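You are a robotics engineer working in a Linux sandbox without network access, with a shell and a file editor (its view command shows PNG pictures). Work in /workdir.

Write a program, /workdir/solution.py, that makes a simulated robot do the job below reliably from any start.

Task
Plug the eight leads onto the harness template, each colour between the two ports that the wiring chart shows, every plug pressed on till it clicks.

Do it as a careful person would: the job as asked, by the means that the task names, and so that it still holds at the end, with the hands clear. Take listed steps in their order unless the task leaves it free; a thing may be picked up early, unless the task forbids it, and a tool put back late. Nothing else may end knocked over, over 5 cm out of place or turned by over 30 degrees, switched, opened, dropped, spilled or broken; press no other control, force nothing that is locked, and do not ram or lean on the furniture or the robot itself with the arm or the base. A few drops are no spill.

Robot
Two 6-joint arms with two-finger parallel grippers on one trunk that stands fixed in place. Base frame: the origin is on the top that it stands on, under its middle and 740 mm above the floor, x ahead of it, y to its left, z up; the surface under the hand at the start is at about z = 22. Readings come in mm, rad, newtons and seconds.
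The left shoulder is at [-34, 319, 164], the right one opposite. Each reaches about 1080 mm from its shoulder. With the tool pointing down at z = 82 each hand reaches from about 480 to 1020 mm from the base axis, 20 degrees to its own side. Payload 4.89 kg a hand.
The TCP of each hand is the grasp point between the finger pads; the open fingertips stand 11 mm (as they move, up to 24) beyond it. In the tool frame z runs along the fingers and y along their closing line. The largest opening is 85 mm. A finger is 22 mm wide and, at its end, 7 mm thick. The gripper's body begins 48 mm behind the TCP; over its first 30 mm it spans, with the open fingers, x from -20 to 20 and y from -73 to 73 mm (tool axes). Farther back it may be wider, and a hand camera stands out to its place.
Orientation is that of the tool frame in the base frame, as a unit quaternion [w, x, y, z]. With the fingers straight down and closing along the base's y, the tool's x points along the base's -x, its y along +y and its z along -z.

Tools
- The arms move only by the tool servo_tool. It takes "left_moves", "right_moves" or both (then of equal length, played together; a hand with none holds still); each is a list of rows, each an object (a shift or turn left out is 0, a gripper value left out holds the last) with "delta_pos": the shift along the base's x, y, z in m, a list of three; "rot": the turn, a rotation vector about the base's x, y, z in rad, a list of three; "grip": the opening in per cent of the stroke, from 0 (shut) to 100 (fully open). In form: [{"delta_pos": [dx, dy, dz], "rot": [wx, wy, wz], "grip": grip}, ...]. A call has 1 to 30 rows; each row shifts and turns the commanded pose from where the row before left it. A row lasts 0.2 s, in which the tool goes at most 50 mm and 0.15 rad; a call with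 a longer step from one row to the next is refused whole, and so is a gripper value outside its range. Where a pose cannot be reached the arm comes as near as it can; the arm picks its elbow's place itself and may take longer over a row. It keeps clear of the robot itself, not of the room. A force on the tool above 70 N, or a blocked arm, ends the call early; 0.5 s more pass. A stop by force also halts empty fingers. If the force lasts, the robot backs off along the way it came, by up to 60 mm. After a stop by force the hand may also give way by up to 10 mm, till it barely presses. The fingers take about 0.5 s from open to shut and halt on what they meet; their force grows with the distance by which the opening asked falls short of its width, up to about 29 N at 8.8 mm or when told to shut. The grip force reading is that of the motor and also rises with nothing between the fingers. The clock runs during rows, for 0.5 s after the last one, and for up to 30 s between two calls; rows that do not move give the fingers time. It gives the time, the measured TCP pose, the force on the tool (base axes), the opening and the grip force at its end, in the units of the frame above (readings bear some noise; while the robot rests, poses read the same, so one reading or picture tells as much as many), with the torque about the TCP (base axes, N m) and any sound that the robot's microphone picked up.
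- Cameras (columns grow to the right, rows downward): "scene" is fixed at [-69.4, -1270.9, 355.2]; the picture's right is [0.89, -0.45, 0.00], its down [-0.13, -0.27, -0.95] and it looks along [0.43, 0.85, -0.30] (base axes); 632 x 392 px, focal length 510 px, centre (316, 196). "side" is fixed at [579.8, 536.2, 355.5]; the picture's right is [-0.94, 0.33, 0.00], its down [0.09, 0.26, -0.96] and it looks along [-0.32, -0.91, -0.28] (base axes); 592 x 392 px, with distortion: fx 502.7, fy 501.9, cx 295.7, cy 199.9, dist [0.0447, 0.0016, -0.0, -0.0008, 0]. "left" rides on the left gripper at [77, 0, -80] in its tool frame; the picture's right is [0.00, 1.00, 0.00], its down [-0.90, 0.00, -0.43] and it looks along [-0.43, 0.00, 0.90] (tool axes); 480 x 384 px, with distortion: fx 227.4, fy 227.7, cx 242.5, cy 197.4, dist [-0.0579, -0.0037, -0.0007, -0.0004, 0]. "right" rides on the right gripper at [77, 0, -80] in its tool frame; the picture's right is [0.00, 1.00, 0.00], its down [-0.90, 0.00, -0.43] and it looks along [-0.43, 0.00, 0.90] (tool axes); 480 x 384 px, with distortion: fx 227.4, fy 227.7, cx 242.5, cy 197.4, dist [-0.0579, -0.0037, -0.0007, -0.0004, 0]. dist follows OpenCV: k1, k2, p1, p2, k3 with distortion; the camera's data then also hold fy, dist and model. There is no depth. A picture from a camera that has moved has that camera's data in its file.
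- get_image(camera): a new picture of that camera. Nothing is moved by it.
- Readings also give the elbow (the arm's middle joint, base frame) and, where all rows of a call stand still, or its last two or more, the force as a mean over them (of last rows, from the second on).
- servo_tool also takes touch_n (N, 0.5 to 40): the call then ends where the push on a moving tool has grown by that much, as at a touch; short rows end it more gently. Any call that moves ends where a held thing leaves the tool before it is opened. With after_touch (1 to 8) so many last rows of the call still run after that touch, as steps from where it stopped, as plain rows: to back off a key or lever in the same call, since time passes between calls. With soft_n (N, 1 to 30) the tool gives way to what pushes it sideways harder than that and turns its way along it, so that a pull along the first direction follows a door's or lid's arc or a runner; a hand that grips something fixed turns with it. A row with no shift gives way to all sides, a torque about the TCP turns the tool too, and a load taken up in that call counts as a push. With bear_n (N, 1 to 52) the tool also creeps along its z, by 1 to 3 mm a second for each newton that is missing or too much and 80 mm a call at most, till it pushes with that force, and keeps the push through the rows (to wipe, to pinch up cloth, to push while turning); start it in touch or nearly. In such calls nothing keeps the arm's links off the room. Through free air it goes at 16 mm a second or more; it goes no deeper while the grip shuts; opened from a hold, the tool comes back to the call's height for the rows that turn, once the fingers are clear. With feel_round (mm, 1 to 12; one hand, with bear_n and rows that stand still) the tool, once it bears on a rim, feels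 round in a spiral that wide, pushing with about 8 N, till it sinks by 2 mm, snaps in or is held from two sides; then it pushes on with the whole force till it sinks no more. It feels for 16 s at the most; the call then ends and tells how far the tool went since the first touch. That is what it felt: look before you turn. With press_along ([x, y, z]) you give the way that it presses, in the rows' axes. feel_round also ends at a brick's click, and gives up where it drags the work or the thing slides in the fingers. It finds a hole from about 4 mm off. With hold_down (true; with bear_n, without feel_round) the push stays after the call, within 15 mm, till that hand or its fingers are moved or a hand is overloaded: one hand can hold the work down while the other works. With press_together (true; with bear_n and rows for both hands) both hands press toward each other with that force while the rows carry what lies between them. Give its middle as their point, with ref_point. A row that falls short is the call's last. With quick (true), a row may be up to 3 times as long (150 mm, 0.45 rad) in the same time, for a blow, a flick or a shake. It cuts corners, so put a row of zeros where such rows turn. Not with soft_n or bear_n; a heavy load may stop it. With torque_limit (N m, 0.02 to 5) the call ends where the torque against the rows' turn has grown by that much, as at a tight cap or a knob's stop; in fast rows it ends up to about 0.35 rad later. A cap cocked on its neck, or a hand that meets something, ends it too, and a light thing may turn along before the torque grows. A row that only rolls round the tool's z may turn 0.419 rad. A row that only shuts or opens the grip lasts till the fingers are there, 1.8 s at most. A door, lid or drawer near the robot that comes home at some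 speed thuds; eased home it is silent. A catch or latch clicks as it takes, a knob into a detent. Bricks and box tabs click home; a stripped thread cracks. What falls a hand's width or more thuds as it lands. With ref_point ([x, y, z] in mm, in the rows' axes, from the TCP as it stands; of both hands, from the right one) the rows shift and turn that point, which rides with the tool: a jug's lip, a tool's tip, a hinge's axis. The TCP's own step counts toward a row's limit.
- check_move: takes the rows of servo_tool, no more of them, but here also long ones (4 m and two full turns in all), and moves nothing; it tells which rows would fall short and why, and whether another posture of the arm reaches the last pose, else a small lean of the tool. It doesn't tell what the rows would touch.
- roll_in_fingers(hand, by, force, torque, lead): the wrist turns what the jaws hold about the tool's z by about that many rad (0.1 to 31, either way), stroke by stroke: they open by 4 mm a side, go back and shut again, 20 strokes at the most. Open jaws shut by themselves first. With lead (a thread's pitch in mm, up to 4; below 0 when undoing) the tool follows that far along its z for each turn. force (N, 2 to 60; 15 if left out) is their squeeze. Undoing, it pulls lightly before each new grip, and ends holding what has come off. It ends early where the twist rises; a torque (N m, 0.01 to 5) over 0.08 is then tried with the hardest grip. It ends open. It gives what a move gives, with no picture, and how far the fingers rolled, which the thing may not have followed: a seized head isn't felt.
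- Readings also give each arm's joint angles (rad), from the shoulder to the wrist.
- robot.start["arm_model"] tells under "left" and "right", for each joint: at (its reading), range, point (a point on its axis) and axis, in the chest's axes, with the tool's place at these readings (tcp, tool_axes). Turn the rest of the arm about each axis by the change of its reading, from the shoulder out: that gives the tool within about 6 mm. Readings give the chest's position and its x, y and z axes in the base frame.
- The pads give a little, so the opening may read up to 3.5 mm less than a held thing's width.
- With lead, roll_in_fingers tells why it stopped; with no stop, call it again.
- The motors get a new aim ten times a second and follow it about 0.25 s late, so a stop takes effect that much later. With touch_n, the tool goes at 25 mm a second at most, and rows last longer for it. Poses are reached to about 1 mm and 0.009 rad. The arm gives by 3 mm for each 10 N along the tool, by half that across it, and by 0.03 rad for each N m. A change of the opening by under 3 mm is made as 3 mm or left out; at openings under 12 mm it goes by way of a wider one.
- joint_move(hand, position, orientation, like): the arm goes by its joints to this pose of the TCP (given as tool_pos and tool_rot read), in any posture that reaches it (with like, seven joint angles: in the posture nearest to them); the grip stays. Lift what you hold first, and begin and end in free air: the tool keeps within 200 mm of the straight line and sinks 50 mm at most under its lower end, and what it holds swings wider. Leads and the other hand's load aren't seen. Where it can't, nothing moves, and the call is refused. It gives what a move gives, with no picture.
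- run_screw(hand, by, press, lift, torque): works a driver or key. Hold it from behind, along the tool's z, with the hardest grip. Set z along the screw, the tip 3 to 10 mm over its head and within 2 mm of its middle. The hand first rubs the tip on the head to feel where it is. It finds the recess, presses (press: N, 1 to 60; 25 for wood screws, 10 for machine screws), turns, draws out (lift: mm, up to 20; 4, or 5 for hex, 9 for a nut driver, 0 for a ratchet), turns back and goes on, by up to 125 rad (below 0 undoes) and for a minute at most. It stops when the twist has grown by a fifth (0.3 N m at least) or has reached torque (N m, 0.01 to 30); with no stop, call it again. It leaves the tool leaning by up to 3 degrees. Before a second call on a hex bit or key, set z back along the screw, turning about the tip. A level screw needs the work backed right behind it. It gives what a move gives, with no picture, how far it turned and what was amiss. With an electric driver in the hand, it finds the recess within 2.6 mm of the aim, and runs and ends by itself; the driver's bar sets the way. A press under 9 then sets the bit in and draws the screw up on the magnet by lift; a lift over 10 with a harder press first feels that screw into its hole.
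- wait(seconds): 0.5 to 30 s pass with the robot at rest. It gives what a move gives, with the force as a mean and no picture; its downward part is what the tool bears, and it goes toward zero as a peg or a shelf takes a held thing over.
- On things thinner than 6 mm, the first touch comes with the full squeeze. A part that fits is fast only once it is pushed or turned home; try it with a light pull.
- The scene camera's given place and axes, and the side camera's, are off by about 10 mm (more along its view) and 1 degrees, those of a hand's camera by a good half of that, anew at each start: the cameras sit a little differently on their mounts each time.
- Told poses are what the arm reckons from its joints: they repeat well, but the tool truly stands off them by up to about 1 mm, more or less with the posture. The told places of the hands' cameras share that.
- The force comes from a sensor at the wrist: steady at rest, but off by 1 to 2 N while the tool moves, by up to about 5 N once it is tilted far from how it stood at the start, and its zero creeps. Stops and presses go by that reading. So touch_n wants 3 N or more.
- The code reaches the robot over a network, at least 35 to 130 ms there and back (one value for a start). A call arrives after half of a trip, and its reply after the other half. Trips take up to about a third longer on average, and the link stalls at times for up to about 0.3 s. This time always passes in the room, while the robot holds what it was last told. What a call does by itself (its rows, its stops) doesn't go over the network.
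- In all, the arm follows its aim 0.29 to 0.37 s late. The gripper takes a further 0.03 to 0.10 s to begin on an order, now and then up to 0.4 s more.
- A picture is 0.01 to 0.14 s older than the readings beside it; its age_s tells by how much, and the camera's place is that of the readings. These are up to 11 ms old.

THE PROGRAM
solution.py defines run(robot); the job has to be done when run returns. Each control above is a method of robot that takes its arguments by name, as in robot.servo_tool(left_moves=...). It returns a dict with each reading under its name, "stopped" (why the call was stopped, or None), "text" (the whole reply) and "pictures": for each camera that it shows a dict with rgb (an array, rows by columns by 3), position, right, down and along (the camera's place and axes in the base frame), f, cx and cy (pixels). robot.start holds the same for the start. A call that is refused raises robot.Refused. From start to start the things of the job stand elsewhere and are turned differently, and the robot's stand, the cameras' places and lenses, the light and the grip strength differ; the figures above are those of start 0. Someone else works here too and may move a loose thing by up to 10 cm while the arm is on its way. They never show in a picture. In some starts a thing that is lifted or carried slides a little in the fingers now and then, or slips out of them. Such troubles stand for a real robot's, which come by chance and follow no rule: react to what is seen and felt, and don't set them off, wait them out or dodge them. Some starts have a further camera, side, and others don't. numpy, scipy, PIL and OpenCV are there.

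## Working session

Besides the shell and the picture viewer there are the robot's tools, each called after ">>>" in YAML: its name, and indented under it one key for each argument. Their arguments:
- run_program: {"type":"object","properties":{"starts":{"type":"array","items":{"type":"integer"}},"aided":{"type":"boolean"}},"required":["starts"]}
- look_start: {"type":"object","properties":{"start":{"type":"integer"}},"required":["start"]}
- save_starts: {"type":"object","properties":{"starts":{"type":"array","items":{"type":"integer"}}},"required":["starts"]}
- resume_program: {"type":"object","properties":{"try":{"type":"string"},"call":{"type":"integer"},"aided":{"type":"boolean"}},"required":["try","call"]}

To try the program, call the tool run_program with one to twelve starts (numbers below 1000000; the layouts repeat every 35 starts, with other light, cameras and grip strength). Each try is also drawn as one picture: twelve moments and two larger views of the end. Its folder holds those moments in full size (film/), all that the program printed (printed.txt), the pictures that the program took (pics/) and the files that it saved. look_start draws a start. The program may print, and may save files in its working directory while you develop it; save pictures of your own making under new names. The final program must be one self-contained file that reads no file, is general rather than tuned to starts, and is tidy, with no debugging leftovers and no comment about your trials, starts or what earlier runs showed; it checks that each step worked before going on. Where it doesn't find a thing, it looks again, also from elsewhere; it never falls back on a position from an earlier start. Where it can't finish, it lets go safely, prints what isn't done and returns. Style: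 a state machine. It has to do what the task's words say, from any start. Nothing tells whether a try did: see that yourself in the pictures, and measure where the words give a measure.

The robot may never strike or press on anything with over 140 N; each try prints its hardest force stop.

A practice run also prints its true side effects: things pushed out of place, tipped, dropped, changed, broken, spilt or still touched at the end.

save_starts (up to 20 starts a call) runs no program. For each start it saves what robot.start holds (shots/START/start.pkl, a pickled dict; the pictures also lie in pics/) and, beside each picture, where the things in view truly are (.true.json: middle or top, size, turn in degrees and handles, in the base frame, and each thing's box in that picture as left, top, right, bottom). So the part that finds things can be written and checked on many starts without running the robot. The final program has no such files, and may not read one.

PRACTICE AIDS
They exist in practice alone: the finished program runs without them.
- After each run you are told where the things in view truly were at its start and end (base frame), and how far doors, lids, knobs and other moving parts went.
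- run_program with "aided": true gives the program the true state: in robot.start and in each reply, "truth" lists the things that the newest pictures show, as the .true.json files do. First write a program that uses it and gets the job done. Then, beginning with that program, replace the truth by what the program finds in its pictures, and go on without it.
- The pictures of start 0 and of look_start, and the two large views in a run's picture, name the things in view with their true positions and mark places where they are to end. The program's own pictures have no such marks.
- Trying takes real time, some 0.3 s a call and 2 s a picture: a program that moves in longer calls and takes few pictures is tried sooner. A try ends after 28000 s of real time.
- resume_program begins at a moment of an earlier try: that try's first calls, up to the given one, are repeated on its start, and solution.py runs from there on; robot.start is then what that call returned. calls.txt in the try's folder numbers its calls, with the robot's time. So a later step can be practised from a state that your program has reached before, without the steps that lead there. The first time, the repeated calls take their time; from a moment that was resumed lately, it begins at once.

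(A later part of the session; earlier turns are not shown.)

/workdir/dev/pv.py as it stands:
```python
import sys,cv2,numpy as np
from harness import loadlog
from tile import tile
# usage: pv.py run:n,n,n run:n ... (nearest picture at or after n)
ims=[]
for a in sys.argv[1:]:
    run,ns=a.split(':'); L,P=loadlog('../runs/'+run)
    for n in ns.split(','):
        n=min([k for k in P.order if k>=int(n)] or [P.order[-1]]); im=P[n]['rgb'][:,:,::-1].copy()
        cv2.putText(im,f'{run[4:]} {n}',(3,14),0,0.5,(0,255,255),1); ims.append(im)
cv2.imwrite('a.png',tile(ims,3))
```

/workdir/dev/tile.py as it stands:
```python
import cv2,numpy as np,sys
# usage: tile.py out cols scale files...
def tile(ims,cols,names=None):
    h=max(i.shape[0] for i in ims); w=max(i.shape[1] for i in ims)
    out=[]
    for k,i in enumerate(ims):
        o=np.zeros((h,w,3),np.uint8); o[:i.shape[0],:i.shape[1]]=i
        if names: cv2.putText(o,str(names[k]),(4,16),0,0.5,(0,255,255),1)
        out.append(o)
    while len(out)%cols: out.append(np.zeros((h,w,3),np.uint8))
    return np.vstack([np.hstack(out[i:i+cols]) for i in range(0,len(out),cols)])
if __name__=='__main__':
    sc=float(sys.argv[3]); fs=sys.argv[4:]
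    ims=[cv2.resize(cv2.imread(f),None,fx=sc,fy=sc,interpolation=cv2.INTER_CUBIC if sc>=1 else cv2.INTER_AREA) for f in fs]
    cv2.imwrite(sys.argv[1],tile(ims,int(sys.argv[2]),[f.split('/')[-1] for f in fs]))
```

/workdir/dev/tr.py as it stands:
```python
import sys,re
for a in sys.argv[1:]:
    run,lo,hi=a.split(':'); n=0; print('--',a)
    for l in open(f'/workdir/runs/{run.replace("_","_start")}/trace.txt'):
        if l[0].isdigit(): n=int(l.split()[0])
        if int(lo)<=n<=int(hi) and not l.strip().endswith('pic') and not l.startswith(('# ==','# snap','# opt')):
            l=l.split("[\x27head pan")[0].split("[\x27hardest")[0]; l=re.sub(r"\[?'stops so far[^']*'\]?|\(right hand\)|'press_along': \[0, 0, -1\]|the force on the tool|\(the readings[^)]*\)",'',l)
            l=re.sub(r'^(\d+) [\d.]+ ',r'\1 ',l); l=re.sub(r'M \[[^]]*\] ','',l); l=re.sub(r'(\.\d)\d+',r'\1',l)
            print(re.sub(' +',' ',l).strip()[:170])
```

```bash
cd /workdir/dev; cat dry.py; time python dry.py 1 2 17
```

```text
from t12 import *
import sys,time,collections,traceback
WIRING=dict(red=('battery','preamp 9v'),black=('jack','preamp out'),orange=('preamp in','volume out'),purple=('tone','volume t'),green=('switch out','volume in'),blue=('bridge','switch b'),yellow=('middle','switch m'),white=('neck','switch n'))
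class Fake:
    class Refused(Exception): pass
    def __init__(s,start,verbose):
        s.start=start; s.p=np.array(start['right_tool_pos'],float); w,x,y,z=start['right_tool_rot']; s.R=Rotation.from_quat([x,y,z,w]); s.op=85; s.t=0; s.v=verbose; s.lines=[]; s.pressing=False
    def servo_tool(s,right_moves=(),**k):
        for r in right_moves:
            d=np.array(r.get('delta_pos',[0,0,0]))*1000; w=np.array(r.get('rot',[0,0,0])); assert np.linalg.norm(d)<=50 and np.linalg.norm(w)<=.15
            s.p+=d; s.R=Rotation.from_rotvec(w)*s.R; s.t+=max(.2,np.linalg.norm(d)/25*('touch_n' in k))
            if 'grip' in r: s.op=r['grip']*.85 or (16 if 'rot' not in r else 0)
        st=None; tx=''; s.t+=.6
        if 'feel_round' in k: s.p[2]-=8; st='it sank'; tx='heard: snap'; s.t+=7
        x,y,z,w=s.R.as_quat()
        return {'right_tool_pos':s.p.copy(),'right_tool_rot':[w,x,y,z],'right_opening':s.op,'right_contact_force':[0,0,0],'right_grasp_force':30,'stopped':st,'text':tx}
    def note(s,*a,**k):
        t=' '.join(str(round(float(x),1)) if isinstance(x,(float,np.floating)) else str(x) for x in a); s.lines.append(t)
        if s.v or a[0]=='!!': print(t)
    def keep(s,*a): pass
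    snap=keep; exam=keep
    def trouble(s,*a): s.note('!!',*a,sys.exc_info()[1])
    def pics(s,n): return []
    def plan(s,j): s.note('plan',j.plan.plug.middle,j.plan.plug.tilt,j.grasp.pose,j.grasp.cover,j.grasp.pitch,round(j.plan.cost,1),*((j.plan.port,round(j.plan.yaw),j.plan.spot) if j.plan.port else (j.plan.pose,)))
def setup(run,verbose=False):
    s=int(run.split('start')[1]); H,E,L,P=world(s,'../runs/'+run)
    sv=[e for e in L if e[0]=='survey'][0]; ns=[n for n in P.order if n<=sv[1]][-7:]
    R=Fake(H.robot.start,verbose); H.robot=R
    it=iter(ns); lf=E.look_from; E.look_from=lambda *a,**k: View(P[next(it)],H.mount); E.bench[:]=False; E.loose={c:[] for c in COLOURS}; del H.room.layers['clutter']; E.survey()
    E.look_from=lambda pose,lowest=70.: H.travel(pose,opening=STROKE,lowest=lowest,rest=1)
    J=Job(R); J.hand,J.eyes,J.room=H,E,H.room
    E.stray=lambda *a:(0,None); E.wiring=WIRING; E.find_wiring=lambda:None; E.survey=lambda:None
    J.make_room=lambda:State.READ_CHART
    return J,H,E,R
def dry(run,seed,verbose=False,plying=.4):
    rng=np.random.default_rng(seed); J,H,E,R=setup(run,verbose)
    E.scan=lambda v:None
    def examine(colour,place):
        import core; keep=core.fit_plug; core.fit_plug=lambda *a:None
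        try: Eyes.examine(E,colour,place)
        finally: core.fit_plug=keep
        l=J.lead; h=heading(l.anchor-place)+rng.normal()*30 if l.seated else rng.uniform(0,360)
        if rng.random()>(plying if not l.moves or J.grasp.cover else 1): return Plug(place*[1,1,0]+12*UP,plug_axes(level(h),UP))
        if l.moves and not J.grasp.cover: return Plug(place*[1,1,0]+8*UP,spin(J.set_yaw-J.grasp.pose[3])@J.plan.plug.axes)
        a=level(h+rng.choice([-90,90])); r=np.radians(rng.choice([-20,10,40,80]))
        return Plug(place*[1,1,0]+8*UP,plug_axes(level(h)*np.cos(r)+UP*np.sin(r),a))
    E.examine=examine; sa=J.set_aside
    def set_aside():
        r=sa(); J.set_yaw=H.pose[3]; return r
    J.set_aside=set_aside
    t=time.time(); J.run(); c=collections.Counter(l.split()[1] for l in R.lines if l.startswith('=='))
    print(run,seed,'cpu',round(time.time()-t),'sim',round(R.t),'aside',c['SET_ASIDE'],[l.split()[2][:3] for l in R.lines if l.startswith('== LAY')],[l.split()[-9:] and l for l in R.lines if l.startswith('plan') and ' 0.0 0 ' in l][:0],collections.Counter(l.split('] ')[2].split()[0]+'/'+l.split('] ')[2].split()[1] for l in R.lines if l.startswith('plan') and l.split('] ')[1].startswith('90')))
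if __name__=='__main__':
    for s in sys.argv[2:]: dry('013_start'+s,int(sys.argv[1]),len(sys.argv)==3)
All eight leads are plugged on.
013_start2 1 cpu 24 sim 1174 aside 6 ['red', 'whi', 'bla', 'ora', 'pur', 'yel', 'gre', 'blu'] [] Counter({'4.0/58.0': 4, '4.0/66.0': 2})
All eight leads are plugged on.
013_start17 1 cpu 26 sim 1182 aside 6 ['red', 'whi', 'yel', 'bla', 'ora', 'pur', 'gre', 'blu'] [] Counter({'4.0/66.0': 2, '4.0/58.0': 2, '4.0/50.0': 2})
real	0m53.922s
user	0m52.584s
sys	0m0.628s
```

>>> run_program:
  starts: [146,147,149,151,156,140,142,145,154,157,158,159]
  aided: true

```text
start 146: the program ran to its end; ended at 1935 s after 905 calls; force stops 1, the hardest at 70 N; side effects: none; picture: runs/034_start146/film.png
truly, at the start (base frame, mm): white lead middle [208.0, -166.0, 6.0]; white plug middle [143.0, -220.0, 10.0], turned 70.0 degrees; white plug middle [293.0, -165.0, 10.0], turned 150.0 degrees; yellow lead middle [283.0, -786.0, 6.0]; yellow plug middle [169.0, -782.0, 10.0], turned 24.0 degrees; yellow plug middle [365.0, -790.0, 8.0], turned -31.0 degrees; blue lead middle [324.0, -555.0, 4.0]; blue plug middle [179.0, -570.0, 10.0], turned 30.0 degrees; blue plug middle [460.0, -607.0, 10.0], turned 136.0 degrees; green lead middle [226.0, -690.0, 5.0]; green plug middle [116.0, -743.0, 10.0], turned 51.0 degrees; green plug middle [346.0, -683.0, 10.0], turned 159.0 degrees; purple lead middle [404.0, 9.0, 7.0]; purple plug middle [317.0, 24.0, 10.0], turned 29.0 degrees; purple plug middle [450.0, -68.0, 10.0], turned 82.0 degrees; orange lead middle [277.0, -651.0, 5.0]
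truly, at the end (base frame, mm): white lead middle [405.0, -207.0, 27.0]; white plug middle [352.0, -226.0, 37.0], turned 75.0 degrees; white plug middle [431.0, -261.0, 37.0], turned 47.0 degrees; yellow lead middle [417.0, -303.0, 51.0]; yellow plug middle [353.0, -269.0, 37.0], turned 55.0 degrees; yellow plug middle [431.0, -383.0, 37.0], turned 53.0 degrees; blue lead middle [345.0, -437.0, 43.0]; blue plug middle [426.0, -509.0, 37.0], turned -142.0 degrees; blue plug middle [348.0, -315.0, 37.0], turned -154.0 degrees; green lead middle [269.0, -291.0, 47.0]; green plug middle [348.0, -354.0, 37.0], turned 164.0 degrees; green plug middle [272.0, -231.0, 37.0], turned -148.0 degrees; purple lead middle [235.0, -305.0, 36.0]; purple plug middle [272.0, -378.0, 37.0], turned 156.0 degrees; purple plug middle [272.0, -270.0, 37.0], turned 157.0 degrees; orange lead middle [263.0, -384.0, 36.0]
All eight leads are plugged on.

start 147: the program ran to its end; ended at 1845 s after 988 calls; force stops 0; side effects: none; picture: runs/034_start147/film.png
truly, at the start (base frame, mm): white lead middle [240.0, -91.0, 6.0]; white plug middle [156.0, -82.0, 10.0], turned 24.0 degrees; white plug middle [300.0, -151.0, 10.0], turned 104.0 degrees; yellow lead middle [316.0, -765.0, 5.0]; yellow plug middle [204.0, -780.0, 10.0], turned 29.0 degrees; yellow plug middle [423.0, -801.0, 10.0], turned 139.0 degrees; blue lead middle [296.0, -538.0, 4.0]; blue plug middle [152.0, -561.0, 10.0], turned 32.0 degrees; blue plug middle [435.0, -584.0, 10.0], turned 138.0 degrees; green lead middle [431.0, -703.0, 5.0]; green plug middle [310.0, -685.0, 10.0], turned 14.0 degrees; green plug middle [531.0, -773.0, 10.0], turned 122.0 degrees; purple lead middle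 [366.0, 54.0, 6.0]; purple plug middle [286.0, 16.0, 10.0], turned 64.0 degrees; purple plug middle [447.0, 19.0, 10.0], turned 116.0 degrees; orange lead middle [341.0, -643.0, 5.0]
truly, at the end (base frame, mm): white lead middle [411.0, -208.0, 28.0]; white plug middle [352.0, -225.0, 38.0], turned 76.0 degrees; white plug middle [431.0, -261.0, 37.0], turned 45.0 degrees; yellow lead middle [352.0, -321.0, 48.0]; yellow plug middle [349.0, -271.0, 39.0], turned 172.0 degrees; yellow plug middle [426.0, -384.0, 37.0], turned 166.0 degrees; blue lead middle [196.0, -359.0, 6.0]; blue plug middle [231.0, -304.0, 7.0], turned -175.0 degrees; blue plug middle [272.0, -460.0, 8.0], turned 104.0 degrees; green lead middle [365.0, -268.0, 30.0]; green plug middle [278.0, -228.0, 37.0], turned 26.0 degrees; green plug middle [353.0, -353.0, 37.0], turned 37.0 degrees; purple lead middle [250.0, -298.0, 45.0]; purple plug middle [272.0, -378.0, 37.0], turned 156.0 degrees; purple plug middle [273.0, -269.0, 37.0], turned 129.0 degrees; orange lead middle [340.0, -340.0, 44.0]
Not done: the blue plug at switch b, the blue plug at bridge.

start 149: the program ran to its end; ended at 2087 s after 1133 calls; force stops 0; side effects: none; picture: runs/034_start149/film.png
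truly, at the start (base frame, mm): white lead middle [223.0, -91.0, 6.0]; white plug middle [151.0, -136.0, 10.0], turned 63.0 degrees; white plug middle [307.0, -101.0, 10.0], turned 143.0 degrees; yellow lead middle [269.0, -699.0, 5.0]; yellow plug middle [161.0, -668.0, 10.0], turned 6.0 degrees; yellow plug middle [353.0, -775.0, 10.0], turned 116.0 degrees; blue lead middle [323.0, -541.0, 4.0]; blue plug middle [177.0, -557.0, 10.0], turned 29.0 degrees; blue plug middle [459.0, -594.0, 10.0], turned 135.0 degrees; green lead middle [294.0, -694.0, 6.0]; green plug middle [179.0, -737.0, 10.0], turned 43.0 degrees; green plug middle [415.0, -707.0, 10.0], turned 151.0 degrees; purple lead middle [432.0, -35.0, 6.0]; purple plug middle [340.0, -3.0, 10.0], turned 30.0 degrees; purple plug middle [501.0, -88.0, 7.0], turned 71.0 degrees; orange lead middle [459.0, -680.0, 5.0]
truly, at the end (base frame, mm): white lead middle [409.0, -217.0, 31.0]; white plug middle [352.0, -226.0, 37.0], turned 77.0 degrees; white plug middle [431.0, -262.0, 37.0], turned 33.0 degrees; yellow lead middle [424.0, -299.0, 40.0]; yellow plug middle [431.0, -384.0, 37.0], turned 28.0 degrees; yellow plug middle [353.0, -270.0, 37.0], turned 32.0 degrees; blue lead middle [229.0, -512.0, 11.0]; blue plug middle [281.0, -640.0, 9.0], turned 93.0 degrees; blue plug middle [233.0, -409.0, 8.0], turned 89.0 degrees; green lead middle [259.0, -301.0, 36.0]; green plug middle [273.0, -231.0, 37.0], turned -143.0 degrees; green plug middle [348.0, -354.0, 37.0], turned 162.0 degrees; purple lead middle [243.0, -301.0, 25.0]; purple plug middle [272.0, -378.0, 37.0], turned 157.0 degrees; purple plug middle [272.0, -270.0, 38.0], turned 155.0 degrees; orange lead middle [266.0, -420.0, 35.0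]
Not done: the blue plug at switch b, the blue plug at bridge.

start 151: the program ran to its end; ended at 1803 s after 914 calls; force stops 0; side effects: none; picture: runs/034_start151/film.png
truly, at the start (base frame, mm): white lead middle [255.0, -82.0, 6.0]; white plug middle [178.0, -119.0, 10.0], turned 57.0 degrees; white plug middle [338.0, -101.0, 10.0], turned 136.0 degrees; yellow lead middle [263.0, -788.0, 4.0]; yellow plug middle [169.0, -779.0, 10.0], turned 50.0 degrees; yellow plug middle [364.0, -774.0, 8.0], turned -159.0 degrees; blue lead middle [282.0, -605.0, 4.0]; blue plug middle [144.0, -654.0, 10.0], turned 43.0 degrees; blue plug middle [427.0, -625.0, 10.0], turned 149.0 degrees; green lead middle [259.0, -725.0, 5.0]; green plug middle [166.0, -730.0, 9.0], turned 162.0 degrees; green plug middle [386.0, -738.0, 10.0], turned 159.0 degrees; purple lead middle [376.0, 16.0, 5.0]; purple plug middle [285.0, 0.0, 8.0], turned 68.0 degrees; purple plug middle [465.0, -18.0, 10.0], turned 110.0 degrees; orange lead middle [279.0, -695.0, 4.0]
truly, at the end (base frame, mm): white lead middle [396.0, -211.0, 38.0]; white plug middle [349.0, -227.0, 38.0], turned 128.0 degrees; white plug middle [431.0, -261.0, 37.0], turned 46.0 degrees; yellow lead middle [400.0, -294.0, 33.0]; yellow plug middle [352.0, -268.0, 38.0], turned 69.0 degrees; yellow plug middle [431.0, -383.0, 37.0], turned 40.0 degrees; blue lead middle [449.0, -405.0, 48.0]; blue plug middle [432.0, -506.0, 37.0], turned 26.0 degrees; blue plug middle [354.0, -314.0, 37.0], turned -23.0 degrees; green lead middle [349.0, -251.0, 43.0]; green plug middle [277.0, -227.0, 37.0], turned 49.0 degrees; green plug middle [353.0, -353.0, 37.0], turned 37.0 degrees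; purple lead middle [317.0, -319.0, 40.0]; purple plug middle [278.0, -379.0, 37.0], turned -1.0 degrees; purple plug middle [278.0, -271.0, 37.0], turned 4.0 degrees; orange lead middle [273.0, -415.0, 38.0]
All eight leads are plugged on.

start 156: the program ran to its end; ended at 2104 s after 1067 calls; force stops 0; side effects: none; picture: runs/034_start156/film.png
truly, at the start (base frame, mm): white lead middle [380.0, -48.0, 6.0]; white plug middle [296.0, -59.0, 10.0], turned 38.0 degrees; white plug middle [453.0, -93.0, 10.0], turned 118.0 degrees; yellow lead middle [363.0, -728.0, 3.0]; yellow plug middle [296.0, -755.0, 9.0], turned -134.0 degrees; yellow plug middle [432.0, -703.0, 10.0], turned 32.0 degrees; blue lead middle [435.0, -579.0, 4.0]; blue plug middle [289.0, -585.0, 10.0], turned 26.0 degrees; blue plug middle [567.0, -641.0, 10.0], turned 131.0 degrees; green lead middle [303.0, -736.0, 11.0]; green plug middle [176.0, -738.0, 10.0], turned 13.0 degrees; green plug middle [388.0, -742.0, 8.0], turned -4.0 degrees; purple lead middle [417.0, 58.0, 6.0]; purple plug middle [331.0, 35.0, 10.0], turned 54.0 degrees; purple plug middle [490.0, 10.0, 10.0], turned 108.0 degrees; orange lead middle [376.0, -672.0, 5.0]
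truly, at the end (base frame, mm): white lead middle [406.0, -211.0, 31.0]; white plug middle [431.0, -261.0, 37.0], turned 47.0 degrees; white plug middle [351.0, -226.0, 37.0], turned 84.0 degrees; yellow lead middle [409.0, -319.0, 36.0]; yellow plug middle [353.0, -269.0, 38.0], turned 54.0 degrees; yellow plug middle [432.0, -383.0, 37.0], turned 33.0 degrees; blue lead middle [446.0, -389.0, 39.0]; blue plug middle [431.0, -505.0, 37.0], turned 38.0 degrees; blue plug middle [354.0, -313.0, 38.0], turned 8.0 degrees; green lead middle [357.0, -260.0, 39.0]; green plug middle [277.0, -227.0, 37.0], turned 38.0 degrees; green plug middle [353.0, -353.0, 37.0], turned 39.0 degrees; purple lead middle [251.0, -298.0, 43.0]; purple plug middle [272.0, -378.0, 37.0], turned 156.0 degrees; purple plug middle [274.0, -268.0, 37.0], turned 105.0 degrees; orange lead middle [364.0, -361.0, 36.0]
All eight leads are plugged on.

start 140: the program ran to its end; ended at 2222 s after 1226 calls; force stops 1, the hardest at 70 N; side effects: none; picture: runs/034_start140/film.png
truly, at the start (base frame, mm): white lead middle [261.0, -114.0, 6.0]; white plug middle [176.0, -98.0, 10.0], turned 16.0 degrees; white plug middle [315.0, -177.0, 10.0], turned 96.0 degrees; yellow lead middle [265.0, -769.0, 5.0]; yellow plug middle [168.0, -780.0, 10.0], turned 44.0 degrees; yellow plug middle [362.0, -776.0, 8.0], turned -143.0 degrees; blue lead middle [317.0, -614.0, 5.0]; blue plug middle [177.0, -652.0, 10.0], turned 41.0 degrees; blue plug middle [426.0, -640.0, 7.0], turned 32.0 degrees; green lead middle [288.0, -701.0, 5.0]; green plug middle [177.0, -754.0, 10.0], turned 48.0 degrees; green plug middle [410.0, -705.0, 10.0], turned 156.0 degrees; purple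 lead middle [337.0, 58.0, 6.0]; purple plug middle [250.0, 38.0, 10.0], turned 53.0 degrees; purple plug middle [409.0, 9.0, 10.0], turned 107.0 degrees; orange lead middle [453.0, -646.0, 5.0]
truly, at the end (base frame, mm): white lead middle [406.0, -203.0, 33.0]; white plug middle [352.0, -226.0, 37.0], turned 75.0 degrees; white plug middle [431.0, -261.0, 37.0], turned 56.0 degrees; yellow lead middle [424.0, -300.0, 41.0]; yellow plug middle [354.0, -270.0, 37.0], turned 18.0 degrees; yellow plug middle [431.0, -384.0, 37.0], turned 29.0 degrees; blue lead middle [435.0, -381.0, 33.0]; blue plug middle [354.0, -312.0, 37.0], turned 28.0 degrees; blue plug middle [431.0, -505.0, 37.0], turned 38.0 degrees; green lead middle [362.0, -264.0, 40.0]; green plug middle [354.0, -354.0, 37.0], turned 22.0 degrees; green plug middle [278.0, -228.0, 37.0], turned 23.0 degrees; purple lead middle [234.0, -306.0, 37.0]; purple plug middle [272.0, -378.0, 37.0], turned 155.0 degrees; purple plug middle [272.0, -270.0, 37.0], turned 170.0 degrees; orange lead middle [365.0, -361.0, 40.0]
All eight leads are plugged on.

start 142: the program ran to its end; ended at 1299 s after 623 calls; force stops 0; side effects: none; picture: runs/034_start142/film.png
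truly, at the start (base frame, mm): white lead middle [363.0, -74.0, 6.0]; white plug middle [283.0, -103.0, 10.0], turned 50.0 degrees; white plug middle [443.0, -102.0, 10.0], turned 130.0 degrees; yellow lead middle [252.0, -770.0, 9.0]; yellow plug middle [172.0, -779.0, 10.0], turned 58.0 degrees; yellow plug middle [270.0, -811.0, 8.0], turned -96.0 degrees; blue lead middle [442.0, -644.0, 5.0]; blue plug middle [299.0, -617.0, 10.0], turned 13.0 degrees; blue plug middle [557.0, -734.0, 10.0], turned 119.0 degrees; green lead middle [368.0, -757.0, 5.0]; green plug middle [249.0, -803.0, 10.0], turned 32.0 degrees; green plug middle [492.0, -742.0, 10.0], turned 167.0 degrees; purple lead middle [439.0, 4.0, 6.0]; purple plug middle [349.0, 7.0, 10.0], turned 47.0 degrees; purple plug middle [524.0, -34.0, 8.0], turned 116.0 degrees; orange lead middle [323.0, -598.0, 5.0]
truly, at the end (base frame, mm): white lead middle [409.0, -211.0, 33.0]; white plug middle [431.0, -261.0, 37.0], turned 47.0 degrees; white plug middle [352.0, -226.0, 37.0], turned 74.0 degrees; yellow lead middle [422.0, -308.0, 50.0]; yellow plug middle [354.0, -270.0, 37.0], turned 19.0 degrees; yellow plug middle [432.0, -384.0, 37.0], turned 29.0 degrees; blue lead middle [448.0, -391.0, 39.0]; blue plug middle [432.0, -506.0, 37.0], turned 27.0 degrees; blue plug middle [354.0, -312.0, 37.0], turned 18.0 degrees; green lead middle [356.0, -259.0, 38.0]; green plug middle [353.0, -353.0, 37.0], turned 39.0 degrees; green plug middle [277.0, -227.0, 37.0], turned 34.0 degrees; purple lead middle [238.0, -304.0, 39.0]; purple plug middle [273.0, -269.0, 37.0], turned 146.0 degrees; purple plug middle [272.0, -378.0, 37.0], turned 154.0 degrees; orange lead middle [276.0, -421.0, 38.0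]
All eight leads are plugged on.

start 145: the program ran to its end; ended at 2011 s after 1058 calls; force stops 0; side effects: none; picture: runs/034_start145/film.png
truly, at the start (base frame, mm): white lead middle [235.0, -77.0, 6.0]; white plug middle [175.0, -137.0, 10.0], turned 76.0 degrees; white plug middle [320.0, -68.0, 10.0], turned 156.0 degrees; yellow lead middle [285.0, -767.0, 5.0]; yellow plug middle [168.0, -781.0, 10.0], turned 26.0 degrees; yellow plug middle [381.0, -778.0, 7.0], turned 85.0 degrees; blue lead middle [322.0, -648.0, 10.0]; blue plug middle [168.0, -653.0, 10.0], turned 16.0 degrees; blue plug middle [443.0, -659.0, 8.0], turned 37.0 degrees; green lead middle [410.0, -658.0, 5.0]; green plug middle [293.0, -695.0, 10.0], turned 40.0 degrees; green plug middle [530.0, -678.0, 10.0], turned 148.0 degrees; purple lead middle [287.0, 40.0, 6.0]; purple plug middle [216.0, -13.0, 10.0], turned 75.0 degrees; purple plug middle [373.0, 22.0, 10.0], turned 129.0 degrees; orange lead middle [270.0, -641.0, 5.0]
truly, at the end (base frame, mm): white lead middle [409.0, -210.0, 27.0]; white plug middle [431.0, -261.0, 37.0], turned 48.0 degrees; white plug middle [352.0, -226.0, 37.0], turned 65.0 degrees; yellow lead middle [406.0, -286.0, 47.0]; yellow plug middle [353.0, -269.0, 38.0], turned 42.0 degrees; yellow plug middle [430.0, -382.0, 37.0], turned 64.0 degrees; blue lead middle [431.0, -380.0, 36.0]; blue plug middle [353.0, -312.0, 38.0], turned 22.0 degrees; blue plug middle [432.0, -506.0, 37.0], turned 26.0 degrees; green lead middle [357.0, -261.0, 44.0]; green plug middle [353.0, -353.0, 37.0], turned 39.0 degrees; green plug middle [278.0, -228.0, 37.0], turned 23.0 degrees; purple lead middle [257.0, -310.0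, 44.0]; purple plug middle [273.0, -268.0, 37.0], turned 125.0 degrees; purple plug middle [272.0, -379.0, 37.0], turned -178.0 degrees; orange lead middle [279.0, -411.0, 37.0]
All eight leads are plugged on.

start 154: the program ran to its end; ended at 1436 s after 704 calls; force stops 1, the hardest at 70 N; side effects: none; picture: runs/034_start154/film.png
truly, at the start (base frame, mm): white lead middle [195.0, -68.0, 6.0]; white plug middle [132.0, -125.0, 10.0], turned 70.0 degrees; white plug middle [279.0, -65.0, 10.0], turned 151.0 degrees; yellow lead middle [231.0, -812.0, 4.0]; yellow plug middle [118.0, -793.0, 8.0], turned -7.0 degrees; yellow plug middle [312.0, -789.0, 8.0], turned -80.0 degrees; blue lead middle [351.0, -573.0, 4.0]; blue plug middle [205.0, -581.0, 10.0], turned 26.0 degrees; blue plug middle [485.0, -633.0, 10.0], turned 132.0 degrees; green lead middle [346.0, -726.0, 5.0]; green plug middle [225.0, -709.0, 10.0], turned 15.0 degrees; green plug middle [447.0, -795.0, 10.0], turned 123.0 degrees; purple lead middle [199.0, 47.0, 6.0]; purple plug middle [121.0, 5.0, 10.0], turned 66.0 degrees; purple plug middle [282.0, 14.0, 10.0], turned 120.0 degrees; orange lead middle [241.0, -673.0, 5.0]
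truly, at the end (base frame, mm): white lead middle [361.0, -208.0, 30.0]; white plug middle [302.0, -226.0, 38.0], turned 75.0 degrees; white plug middle [381.0, -261.0, 37.0], turned 45.0 degrees; yellow lead middle [369.0, -296.0, 47.0]; yellow plug middle [382.0, -384.0, 37.0], turned 28.0 degrees; yellow plug middle [303.0, -269.0, 37.0], turned 56.0 degrees; blue lead middle [400.0, -394.0, 39.0]; blue plug middle [382.0, -506.0, 37.0], turned 26.0 degrees; blue plug middle [304.0, -313.0, 37.0], turned 6.0 degrees; green lead middle [304.0, -258.0, 38.0]; green plug middle [303.0, -353.0, 37.0], turned 38.0 degrees; green plug middle [227.0, -227.0, 37.0], turned 37.0 degrees; purple lead middle [270.0, -319.0, 32.0]; purple plug middle [228.0, -271.0, 37.0], turned 9.0 degrees; purple plug middle [228.0, -379.0, 37.0], turned -3.0 degrees; orange lead middle [316.0, -360.0, 40.0]
All eight leads are plugged on.

start 157: the program ran to its end; ended at 1436 s after 658 calls; force stops 0; side effects: none; picture: runs/034_start157/film.png
truly, at the start (base frame, mm): white lead middle [352.0, -84.0, 6.0]; white plug middle [268.0, -83.0, 10.0], turned 30.0 degrees; white plug middle [418.0, -138.0, 10.0], turned 110.0 degrees; yellow lead middle [216.0, -804.0, 2.0]; yellow plug middle [115.0, -781.0, 7.0], turned -79.0 degrees; yellow plug middle [314.0, -792.0, 7.0], turned -72.0 degrees; blue lead middle [223.0, -637.0, 4.0]; blue plug middle [104.0, -722.0, 10.0], turned 59.0 degrees; blue plug middle [367.0, -616.0, 10.0], turned 165.0 degrees; green lead middle [373.0, -724.0, 5.0]; green plug middle [268.0, -787.0, 10.0], turned 52.0 degrees; green plug middle [495.0, -715.0, 10.0], turned 161.0 degrees; purple lead middle [316.0,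 9.0, 6.0]; purple plug middle [228.0, -6.0, 10.0], turned 48.0 degrees; purple plug middle [384.0, -48.0, 10.0], turned 102.0 degrees; orange lead middle [319.0, -687.0, 5.0]
truly, at the end (base frame, mm): white lead middle [360.0, -210.0, 27.0]; white plug middle [302.0, -226.0, 37.0], turned 75.0 degrees; white plug middle [381.0, -261.0, 37.0], turned 44.0 degrees; yellow lead middle [373.0, -300.0, 43.0]; yellow plug middle [381.0, -384.0, 37.0], turned 29.0 degrees; yellow plug middle [303.0, -269.0, 37.0], turned 51.0 degrees; blue lead middle [398.0, -391.0, 39.0]; blue plug middle [304.0, -312.0, 37.0], turned 19.0 degrees; blue plug middle [381.0, -506.0, 37.0], turned 25.0 degrees; green lead middle [312.0, -262.0, 43.0]; green plug middle [228.0, -228.0, 37.0], turned 25.0 degrees; green plug middle [303.0, -353.0, 37.0], turned 37.0 degrees; purple lead middle [254.0, -311.0, 42.0]; purple plug middle [228.0, -379.0, 38.0], turned 11.0 degrees; purple plug middle [227.0, -270.0, 37.0], turned 30.0 degrees; orange lead middle [312.0, -356.0, 37.0]
All eight leads are plugged on.

start 158: the program ran to its end; ended at 1101 s after 492 calls; force stops 0; side effects: none; picture: runs/034_start158/film.png
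truly, at the start (base frame, mm): white lead middle [261.0, -154.0, 13.0]; white plug middle [181.0, -187.0, 10.0], turned 52.0 degrees; white plug middle [341.0, -180.0, 10.0], turned 132.0 degrees; yellow lead middle [251.0, -702.0, 5.0]; yellow plug middle [143.0, -668.0, 10.0], turned 4.0 degrees; yellow plug middle [331.0, -781.0, 10.0], turned 114.0 degrees; blue lead middle [424.0, -619.0, 4.0]; blue plug middle [278.0, -633.0, 10.0], turned 29.0 degrees; blue plug middle [560.0, -673.0, 10.0], turned 135.0 degrees; green lead middle [407.0, -714.0, 5.0]; green plug middle [285.0, -721.0, 10.0], turned 26.0 degrees; green plug middle [519.0, -763.0, 10.0], turned 134.0 degrees; purple lead middle [189.0, -23.0, 6.0]; purple plug middle [142.0, -99.0, 10.0], turned 97.0 degrees; purple plug middle [277.0, -9.0, 10.0], turned 151.0 degrees; orange lead middle [377.0, -645.0, 5.0]
truly, at the end (base frame, mm): white lead middle [408.0, -207.0, 32.0]; white plug middle [352.0, -226.0, 37.0], turned 75.0 degrees; white plug middle [431.0, -261.0, 37.0], turned 47.0 degrees; yellow lead middle [434.0, -304.0, 41.0]; yellow plug middle [431.0, -384.0, 37.0], turned 29.0 degrees; yellow plug middle [353.0, -270.0, 37.0], turned 30.0 degrees; blue lead middle [448.0, -391.0, 38.0]; blue plug middle [431.0, -506.0, 37.0], turned 27.0 degrees; blue plug middle [354.0, -312.0, 37.0], turned 17.0 degrees; green lead middle [362.0, -257.0, 37.0]; green plug middle [278.0, -228.0, 38.0], turned 24.0 degrees; green plug middle [353.0, -353.0, 37.0], turned 49.0 degrees; purple lead middle [321.0, -320.0, 36.0]; purple plug middle [278.0, -271.0, 37.0], turned 5.0 degrees; purple plug middle [278.0, -379.0, 37.0], turned -2.0 degrees; orange lead middle [273.0, -423.0, 33.0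]
All eight leads are plugged on.

start 159: the program ran to its end; ended at 1537 s after 697 calls; force stops 0; side effects: none; picture: runs/034_start159/film.png
truly, at the start (base frame, mm): white lead middle [358.0, -121.0, 12.0]; white plug middle [299.0, -179.0, 13.0], turned 76.0 degrees; white plug middle [444.0, -114.0, 10.0], turned 157.0 degrees; yellow lead middle [281.0, -763.0, 6.0]; yellow plug middle [167.0, -780.0, 10.0], turned 38.0 degrees; yellow plug middle [400.0, -761.0, 8.0], turned -173.0 degrees; blue lead middle [409.0, -652.0, 4.0]; blue plug middle [264.0, -624.0, 10.0], turned 18.0 degrees; blue plug middle [550.0, -713.0, 8.0], turned 160.0 degrees; green lead middle [228.0, -633.0, 5.0]; green plug middle [121.0, -693.0, 10.0], turned 52.0 degrees; green plug middle [350.0, -628.0, 10.0], turned 160.0 degrees; purple lead middle [317.0, 23.0, 6.0]; purple plug middle [234.0, -10.0, 10.0], turned 60.0 degrees; purple plug middle [395.0, -18.0, 10.0], turned 114.0 degrees; orange lead middle [365.0, -704.0, 5.0]
truly, at the end (base frame, mm): white lead middle [403.0, -212.0, 36.0]; white plug middle [431.0, -261.0, 37.0], turned 46.0 degrees; white plug middle [351.0, -226.0, 37.0], turned 83.0 degrees; yellow lead middle [412.0, -294.0, 38.0]; yellow plug middle [353.0, -268.0, 37.0], turned 58.0 degrees; yellow plug middle [431.0, -383.0, 37.0], turned 41.0 degrees; blue lead middle [429.0, -380.0, 41.0]; blue plug middle [354.0, -312.0, 37.0], turned 28.0 degrees; blue plug middle [432.0, -506.0, 37.0], turned 26.0 degrees; green lead middle [361.0, -262.0, 44.0]; green plug middle [278.0, -228.0, 37.0], turned 24.0 degrees; green plug middle [353.0, -353.0, 37.0], turned 38.0 degrees; purple lead middle [309.0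, -313.0, 40.0]; purple plug middle [278.0, -379.0, 37.0], turned 0.0 degrees; purple plug middle [278.0, -271.0, 37.0], turned 7.0 degrees; orange lead middle [271.0, -411.0, 39.0]
All eight leads are plugged on.
```

```bash
cd /workdir/dev; python st1.py 034 | cut -c1-900; grep -l CRASH ../runs/034*/trace.txt; tail -qn1 ../runs/034*/trace.txt
```

```text
== 034_start140 1226
   blue@41 S [-0] LAY(8,drawn) OK y0.42 - - - H - - [55x] L77 [57a] S [-15] OK
   white@186 S [0] LAY OK L37 [0x] L40 [57a] !SET_:one@245 L41 [58a] S [-15] OK
   green@296 S [0] LAY OK S [0] !PICK:down@334 S [0] !!!FORCE70@361 OK
   red@383 L26 L42 L47 L20 - [0x] L65 L20 [60a] L85 L35 [58a] L47 L37 [58a] L46 L27 [59a] !PICK:empty@543 L40 L40 [0x] y0.0 L32 [58a] S [15] LAY OK L89 [50a] !SET_:caught@644 L72 [51a] L47 [51a] L87 [49a] !PICK:empty@714 L-34 [0x] L-5 [58a] !PICK:empty@752 L-8 [59a] S [-15] OK
   yellow@806 L4 S [-0] LAY OK y0.14 - - - L7 L-10 - [52a] !PICK:empty@900 L87 [50a] !PICK:empty@915 L3 [59a] y0.13 - S [-0] OK
== 034_start142 623
   yellow@471 S [-0] LAY OK y0.29 H - H [55x] L74 [57a] L36 [66a] S [0] OK
== 034_start145 1058
   yellow@161 S [0] LAY OK T132 [55x] y0.13 L25 [59a] y0.15 H - - [55x] y0.14 y0.13 !SEAR:at@313 y0.14 H [55x] y0.12 S [0] OK
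   blue@390 L8 S [-0] LAY OK y0.37 - - - - - y0.39 !SEAR:at@482 y0.4 - - - y0.38 !SEAR:at@533
   orange@631 L60 S - - [0x] L77 [-35a] S [-0] LAY !LAY_:caught@732 y0.54 - S - - [0] LAY !LAY_:caught@795 y0.39 S [0] LAY OK L40 [58a] S [-15] OK
== 034_start146 905
   yellow@208 S [-0] LAY OK L0 [51a] !PICK:down@250 L16 [50a] !PICK:empty@265 L45 [49a] !PICK:empty@280 L45 [50a] !PICK:empty@295 L13 [58a] y0.15 L73 - - [65a] S [-0] !!!FORCE70@432 !PRES:click@433 y0.86 [0x] !PICK:empty@448 y0.86 [0x] !PICK:caught@464 S [-15] OK
== 034_start147 988
   orange@192 S [15] LAY OK S [0] !BRIN:caught@247 S [-0] OK
   black@403 L47 [0x] !PICK:down@413 y0.16 S [-0] LAY OK S [25] OK
   blue@645 S [60a] L-15 S [25] !LAY_:empty@689 - - L-18 L-15 - - !SEAR:at@742 y0.38 L-15 L-18 L-17 - - !SEAR:at@800 y0.38 L-16 L-16 L-13 - - !SEAR:at@858 y0.36 L-16 L-16 L-13 - - !SEAR:at@916 y0.37 L-16 L-18 L-15 - - !SEAR:at@974
== 034_start149 1133
   white@37 S [-0] LAY OK L79 [57a] L-77 [-35] !PICK:down@95 L42 [49a] L-69 [58a] !PICK:empty@134 L58 [49a] L73 [58a] !PICK:empty@172 L15 [49a] L34 [49a] S [0] OK
   purple@358 L-18 [51a] S [-0] LAY OK L36 [0x] L59 [59a] S [-15] OK
   blue@656 S S [60a] S !LOCA:way@704 L26 - S [25] !LAY_:short@758 y0.42 L22 L20 L21 [-20x] !PICK:caught@814 !SET_:caught@816 L-11 [20x] !PICK:caught@831 !SET_:way@832 - L-4 [-20x] !PICK:caught@853 !SET_:caught@855 y0.35 L27 L26 L25 L8 [20x] !PICK:caught@911 !SET_:way@912 L22 - L23 - L22 - - !SEAR:at@973 y0.42 L23 L23 L7 L21 L-27 [-20x] !PICK:caught@1036 !SET_:caught@1038 L21 L-23 [-20x] !PICK:caught@1061 !SET_:caught@1063 L22 - L21
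== 034_start151 914
   white@86 S [0] LAY OK L62 [50a] !SET_:caught@128 L61 [49a] L57 [49a] L35 [58a] S [-15] OK
   yellow@228 L0 S [0] LAY OK T59 [0x] L30 [66a] y0.21 H - - [55x] y0.21 L37 - - [0x] !SET_:caught@388 L64 [49a] L54 [50a] S [15] OK
   green@515 L-3 [63a] S [-0] LAY OK y0.19 H [60x] L42 [58a] !PICK:empty@602 y0.18 H [55x] L23 [58a] S [-0] OK
== 034_start154 704
   blue@132 S [-0] LAY(8,drawn) !!!FORCE70@156 OK S [-0] OK
   yellow@342 L-0 L1 [66a] L-3 L1 [58a] L-4 L3 [66a] L-4 L1 [66a] L1 L-3 [66a] S [0] LAY OK L14 [59a] S [0] OK
== 034_start156 1067
   red@184 L-11 [20x] L-21 T58 [65a] L-13 [0x] L-5 L69 [58a] y0.3 L-25 [65a] !PICK:down@297 y0.31 L25 [66a] L29 L-17 [59a] L30 L-20 [58a] !PICK:down@371 L20 L-18 [59a] L22 L-18 [58a] !PICK:down@417 L17 L-18 [66a]
   red@657 y0.0 L-18 L21 - L19 L-18 [59a] S [-15] LAY OK S [-15] !BRIN:one@760 !SET_:one@763 S [-15] OK
   yellow@904 L-3 L-5 [65a] S [0] LAY OK y0.59 y0.58 [0x] !SET_:caught@1003 L82 [55a] T30 [0] OK
== 034_start157 658
   yellow@271 L-17 L-17 [66a] L-6 L10 [66a] L-13 S [-15] LAY OK L-13 [51a] !PICK:down@366 L-12 [59a] !PICK:down@379 L-12 [0x] L-10 [51a] S [-0] OK
== 034_start158 492
== 034_start159 697
   orange@481 L32 [59a] S [0] LAY OK L25 [51a] L5 [66a] S [-15] OK
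# real 2989 cpu 120 sim 2222.2
# real 1845 cpu 52 sim 1298.8
# real 2741 cpu 103 sim 2011.0
# real 2699 cpu 71 sim 1935.2
# real 2367 cpu 84 sim 1844.6
# real 2736 cpu 113 sim 2087.4
# real 2549 cpu 83 sim 1803.2
# real 2013 cpu 60 sim 1435.7
# real 2774 cpu 102 sim 2104.4
# real 2028 cpu 55 sim 1435.5
# real 1631 cpu 35 sim 1101.1
# real 2206 cpu 56 sim 1536.5
```

```bash
cd /workdir/dev; python tr.py 034_147:645:700 034_149:690:765 | cut -c1-165; python pv.py 034_start147:660,665,683,686,689,693
```

```text
-- 034_147:645:700
645 5 [278.0, -542.1, 105.5] F [-0.5, -0.7, -0.2] op 0.0 31.1
# seated red battery
646 10 [291.3, -631.8, 135.3] F [-0.8, 0.5, -0.2] op 84.9 0.2
# whole 0.7
648 3 [329.4, -627.5, 67.1] F [-0.5, -0.6, -0.5] op 84.9 0.0
650 6 [515.3, -673.6, 80.7] F [-0.8, 0.2, -1.2] op 84.9 0.0
652 5 [478.0, -627.3, 84.0] F [0.6, -0.4, 0.6] op 84.9 0.0
# exam blue [ 438.5 -586.8 11. ] [ 436.8 -587.4 12.7] t1 top-30 stub140/1 m0.9 [(150, 1), (351, 89), (384, 88)]
# plan blue grasp [ 436.6 -588.3 16.1 74.9 -15. ] op 30.0 beta 60 stub 82.0 cost 4.2 aside [ 390.8 -669.1 11.7 -8.1 60. ] 8.8
654 25 [435.4, -593.5, 74.1] F [-0.1, -0.3, -0.9] op 29.4 0.1
655 7 {'touch_n': 6} [434.8, -594.3, 39.8] F [-0.6, -0.2, -0.4] op 29.4 0.0
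656 1 [434.8, -594.3, 39.8] F [-0.6, 0.3, -0.0] op 16.1 38.2
658 1 {'touch_n': 7} [434.3, -598.3, 41.8] F [-0.7, -0.1, -1.2] op 16.1 38.0
659 2 {'touch_n': 7} [434.6, -598.3, 81.6] F [-0.1, 0.3, -1.5] op 16.1 37.6
# setting [ 390.8 -669.1 11.7 -8.1 60. ] False lean 0.0 from (array([ 436.8, -587.4, 12.7]), array([ 394.8, -551.9, 12.7]))
660 6 {'touch_n': 7} [425.4, -612.5, 163.2] F [-0.4, -1.1, -0.6] op 16.1 37.9
661 4 {'touch_n': 7} [420.4, -631.8, 159.9] F [-1.4, -1.1, 0.0] op 16.1 37.7
662 5 {'touch_n': 7} [413.5, -664.2, 152.4] F [-2.5, -1.5, -1.3] op 16.1 38.0
663 4 {'touch_n': 7} [411.9, -672.3, 44.1] F [-3.4, -2.3, -1.8] op 16.1 37.9
664 9 {'touch_n': 3} [412.0, -672.7, 25.6] F [-3.4, -1.8, -2.0] op 16.1 37.6 stopped in row 9 : TOUCH
# set at 1.7
666 1 [412.0, -672.7, 25.7] F [-3.5, -1.7, -1.9] op 25.7 0.0
667 3 [411.3, -672.1, 58.0] F [-3.2, -1.5, -1.4] op 25.7 0.0
668 15 [293.9, -563.1, 135.5] F [0.0, -0.9, -0.1] op 85.2 0.1
670 5 [374.1, -573.1, 114.5] F [-0.5, -0.6, -0.6] op 85.2 0.1
672 4 [409.9, -652.5, 82.5] F [0.4, -0.1, 0.0] op 85.2 0.1
674 4 [514.3, -641.9, 81.2] F [-1.4, -1.6, -0.2] op 85.2 0.0
# exam blue [ 393.6 -671.4 11. ] [ 390.1 -671.6 9.1] t92 top-9 stub82/-15 m0.8 [(217, 92), (356, 92), (438, 1)]
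676 8 [286.0, -516.4, 113.1] F [-0.2, -0.2, -0.4] op 85.2 0.0
678 7 [270.2, -492.0, 120.8] F [-0.3, -0.5, 0.2] op 85.2 0.0
680 3 [247.2, -582.4, 113.8] F [1.3, 1.1, 0.1] op 85.2 0.1
# exam blue [ 198. -548.4 11. ] [ 198.5 -549.7 12.2] t1 top-42 stub27/-0 m0.9 [(154, 1), (311, 93), (355, 91)]
# plan blue grasp [ 189.5 -550.8 9.3 6.7 25.7] op 30.0 beta 25.0 stub 20.0 cost 1.5 port bridge yaw -182.2 astray 12.0 cost 1.8 spot [ 237.5 -704.5 0. ]
682 9 [199.7, -548.8, 65.9] F [-1.1, -2.1, -1.0] op 29.4 0.1
683 7 {'touch_n': 6} [200.4, -550.0, 30.9] F [-2.1, -1.4, -0.1] op 29.4 0.0
684 1 [200.5, -550.0, 30.9] F [-2.2, -1.4, -0.2] op 16.1 37.6
686 2 {'touch_n': 7} [205.3, -547.3, 71.3] F [-1.6, -1.4, -0.8] op 16.1 37.6
687 17 {'touch_n': 8} [228.4, -396.1, 112.6] F [-2.0, -2.1, -2.5] op 16.1 37.6
688 25 {'touch_n': 8} [114.9, -195.2, 101.1] F [-2.4, -1.4, -1.0] op 0.0 30.5 stopped in row 23 : TOUCH
# !! LAY_OUT blue the fingers are empty
691 1 [115.3, -195.2, 101.9] F [-2.4, -1.5, -1.0] op 26.0 0.2
692 3 [115.1, -195.0, 122.6] F [-2.7, -1.6, -1.5] op 26.0 0.1
693 14 [421.7, -619.9, 93.8] F [-0.8, -0.5, -0.4] op 85.2 0.1
695 4 [408.9, -732.2, 62.7] F [-1.1, -0.6, 0.0] op 85.2 0.2
697 5 [499.7, -721.5, 69.1] F [-1.9, -1.1, -1.7] op 85.2 0.1
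# exam blue [ 390.1 -671.6 9.1] none
699 17 [190.5, -260.9, 72.1] F [-2.3, -1.9, -0.7] op 85.2 0.1
-- 034_149:690:765
690 6 {'touch_n': 7} [438.2, -624.7, 159.5] F [-0.5, 0.2, 0.3] op 16.4 32.5
691 5 {'touch_n': 7} [411.5, -670.8, 152.3] F [-1.0, 0.6, 0.8] op 16.4 33.2
692 5 {'touch_n': 7} [400.8, -687.0, 43.8] F [-0.9, 0.5, 1.0] op 16.4 33.4
693 9 {'touch_n': 3} [400.8, -687.1, 24.2] F [-0.7, 0.2, 0.5] op 16.1 33.2 stopped in row 9 : TOUCH
# set at 0.4
695 1 [400.8, -687.2, 24.2] F [-0.5, 0.2, 0.6] op 25.5 0.0
696 3 [400.7, -686.6, 56.9] F [-0.2, 0.0, 0.3] op 25.5 0.1
697 9 [271.7, -677.5, 143.3] F [-0.3, -0.6, 0.3] op 85.0 0.1
699 3 [258.0, -650.6, 81.3] F [-0.3, 0.2, 0.3] op 85.0 0.0
701 6 [274.3, -591.7, 113.3] F [-0.4, -0.1, 0.3] op 85.0 0.1
703 7 [142.5, -630.7, 89.1] F [-0.5, 0.0, 0.4] op 85.0 0.1
# exam blue [ 217.3 -538.7 11. ] [ 217.8 -539.6 11.9] t1 top-43 stub16/-0 m0.9 [(148, 1), (364, 90), (393, 91)]
# !! LOCATE blue no clear way
706 1 [142.5, -630.7, 89.1] F [-0.6, -0.1, 0.4] op 85.0 0.1
707 4 [142.7, -630.3, 124.1] F [-0.2, 0.4, 0.0] op 85.0 0.1
708 6 [314.0, -721.1, 72.9] F [-0.8, -0.4, 0.0] op 85.0 0.1
710 4 [416.2, -788.6, 70.3] F [-0.9, -0.5, 0.7] op 85.0 0.1
712 4 [486.1, -706.8, 57.9] F [-0.7, -0.3, 0.3] op 85.0 0.0
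# exam blue [ 416.9 -669.2 11. ] [ 417.3 -670.3 8.7] t91 top-160 stub111/26 m0.8 [(188, 91), (218, 91), (345, 91)]
714 21 [276.1, -31.5, 69.9] F [-0.7, -0.2, 1.0] op 85.0 0.0
716 6 [321.1, 105.0, 96.2] F [-0.7, -0.5, 0.4] op 85.0 0.0
718 5 [229.1, 10.7, 64.2] F [-0.3, -0.6, 0.8] op 85.0 0.0
# exam blue [245.5 83.7 11. ] none
720 17 [315.0, -533.6, 114.9] F [-0.3, 0.3, 0.7] op 85.0 0.0
722 7 [184.4, -604.3, 97.0] F [-0.2, -0.4, 0.7] op 85.0 0.0
724 5 [284.8, -638.3, 70.8] F [-1.3, -1.1, 0.8] op 85.0 0.0
# exam blue [ 217.8 -539.6 11.9] [ 218.4 -539.7 12.3] t0 top18 stub16/-0 m0.9 [(151, 0), (340, 90), (409, 90)]
# plan blue grasp [ 210. -542.1 9.2 16. 25.2] op 30.0 beta 25.0 stub 0.0 cost 0.8 port bridge yaw -174.2 astray 0.0 cost 1.1 spot [ 237.1 -701.9 0. ]
726 13 [219.2, -539.6, 67.0] F [-0.4, -1.6, -0.3] op 30.4 0.1
727 8 {'touch_n': 6} [220.1, -539.9, 30.9] F [-0.9, -1.1, 0.5] op 30.4 0.1
728 1 [220.1, -539.9, 30.9] F [-0.7, -1.3, 0.5] op 16.1 32.4
730 1 {'touch_n': 7} [219.0, -539.8, 33.0] F [-0.5, -0.9, 0.0] op 16.1 32.4
731 2 {'touch_n': 7} [218.9, -539.2, 73.0] F [-0.9, -1.5, -0.1] op 16.1 32.9
732 9 {'touch_n': 8} [227.9, -477.9, 111.6] F [-1.7, -1.7, 0.2] op 16.1 32.8
733 14 {'touch_n': 8} [216.8, -331.4, 110.5] F [-0.6, -1.8, 0.2] op 16.1 32.7
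734 13 {'touch_n': 8} [138.3, -213.1, 101.7] F [-1.3, -2.1, 0.1] op 16.1 32.9
735 6 {'touch_n': 8} [86.9, -172.8, 100.7] F [-0.7, -1.5, -0.7] op 16.1 32.8
737 14 [182.2, -326.5, 184.0] F [-0.4, -1.9, -0.1] op 16.1 32.5
738 15 [203.8, -515.9, 237.4] F [-0.7, -1.9, -0.2] op 16.1 32.8
739 16 {'touch_n': 8} [105.5, -630.3, 125.9] F [-1.4, -1.0, -0.1] op 16.1 33.3
740 15 {'touch_n': 8} [83.9, -656.1, 108.4] F [0.1, 0.5, -0.4] op 16.1 32.3 stopped in row 5 : TOUCH
742 3 [93.9, -645.8, 113.6] F [-1.7, -1.9, 0.3] op 16.1 33.3
743 18 {'touch_n': 11} [227.3, -498.0, 112.0] F [-1.3, -2.1, -0.1] op 16.1 32.8
744 17 {'touch_n': 11} [211.3, -321.2, 108.9] F [-1.6, -1.5, 0.2] op 16.1 33.3
745 18 {'touch_n': 11} [86.6, -172.6, 99.6] F [-0.8, -1.5, -0.1] op 16.1 32.8
747 14 [181.5, -326.2, 183.6] F [-0.7, -1.6, 0.2] op 16.1 32.8
748 15 [202.6, -515.5, 236.7] F [-1.2, -1.9, -0.2] op 16.1 32.4
749 16 {'touch_n': 11} [105.5, -629.8, 126.4] F [-0.6, -1.3, 0.2] op 16.1 32.4
750 15 {'touch_n': 11} [80.5, -658.5, 108.7] F [1.4, 2.6, -1.6] op 16.1 32.9 stopped in row 5 : TOUCH
752 3 [93.5, -645.9, 114.1] F [-0.9, -1.8, -0.6] op 16.1 33.3
753 18 {'touch_n': 14} [226.3, -502.8, 112.1] F [-1.3, -1.9, 0.3] op 16.1 33.0
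754 17 {'touch_n': 14} [206.4, -312.2, 108.4] F [-1.4, -2.0, 0.8] op 16.1 32.8
755 17 {'touch_n': 14} [87.2, -173.8, 100.1] F [-0.8, -1.3, 0.2] op 16.1 33.0
757 14 [153.0, -279.6, 157.8] F [-1.4, -1.6, -0.6] op 16.1 33.0
758 15 [172.3, -338.5, 182.1] F [-1.3, -1.5, -0.4] op 16.1 33.1
# !! LAY_OUT blue the arm fell short
# setting [ 268.1 -664.2 8.9 60.5 25. ] False lean 0.0 from (array([ 218.4, -539.7, 12.3]), array([ 271.2, -524.6, 12.3]))
760 6 {'touch_n': 7} [262.5, -550.3, 182.5] F [-0.8, -1.3, -0.3] op 16.1 33.1
761 6 {'touch_n': 7} [273.3, -655.6, 50.4] F [-0.4, -0.7, -0.2] op 16.1 32.9
762 9 {'touch_n': 3} [273.1, -655.4, 31.9] F [-0.3, -0.6, 0.7] op 15.7 33.2 stopped in row 9 : TOUCH
# set at 1.0
764 1 [273.8, -655.4, 32.0] F [-0.3, -0.6, 0.3] op 26.2 0.0
765 3 [273.6, -655.2, 64.4] F [-0.6, -1.1, -0.5] op 26.2 0.0
```

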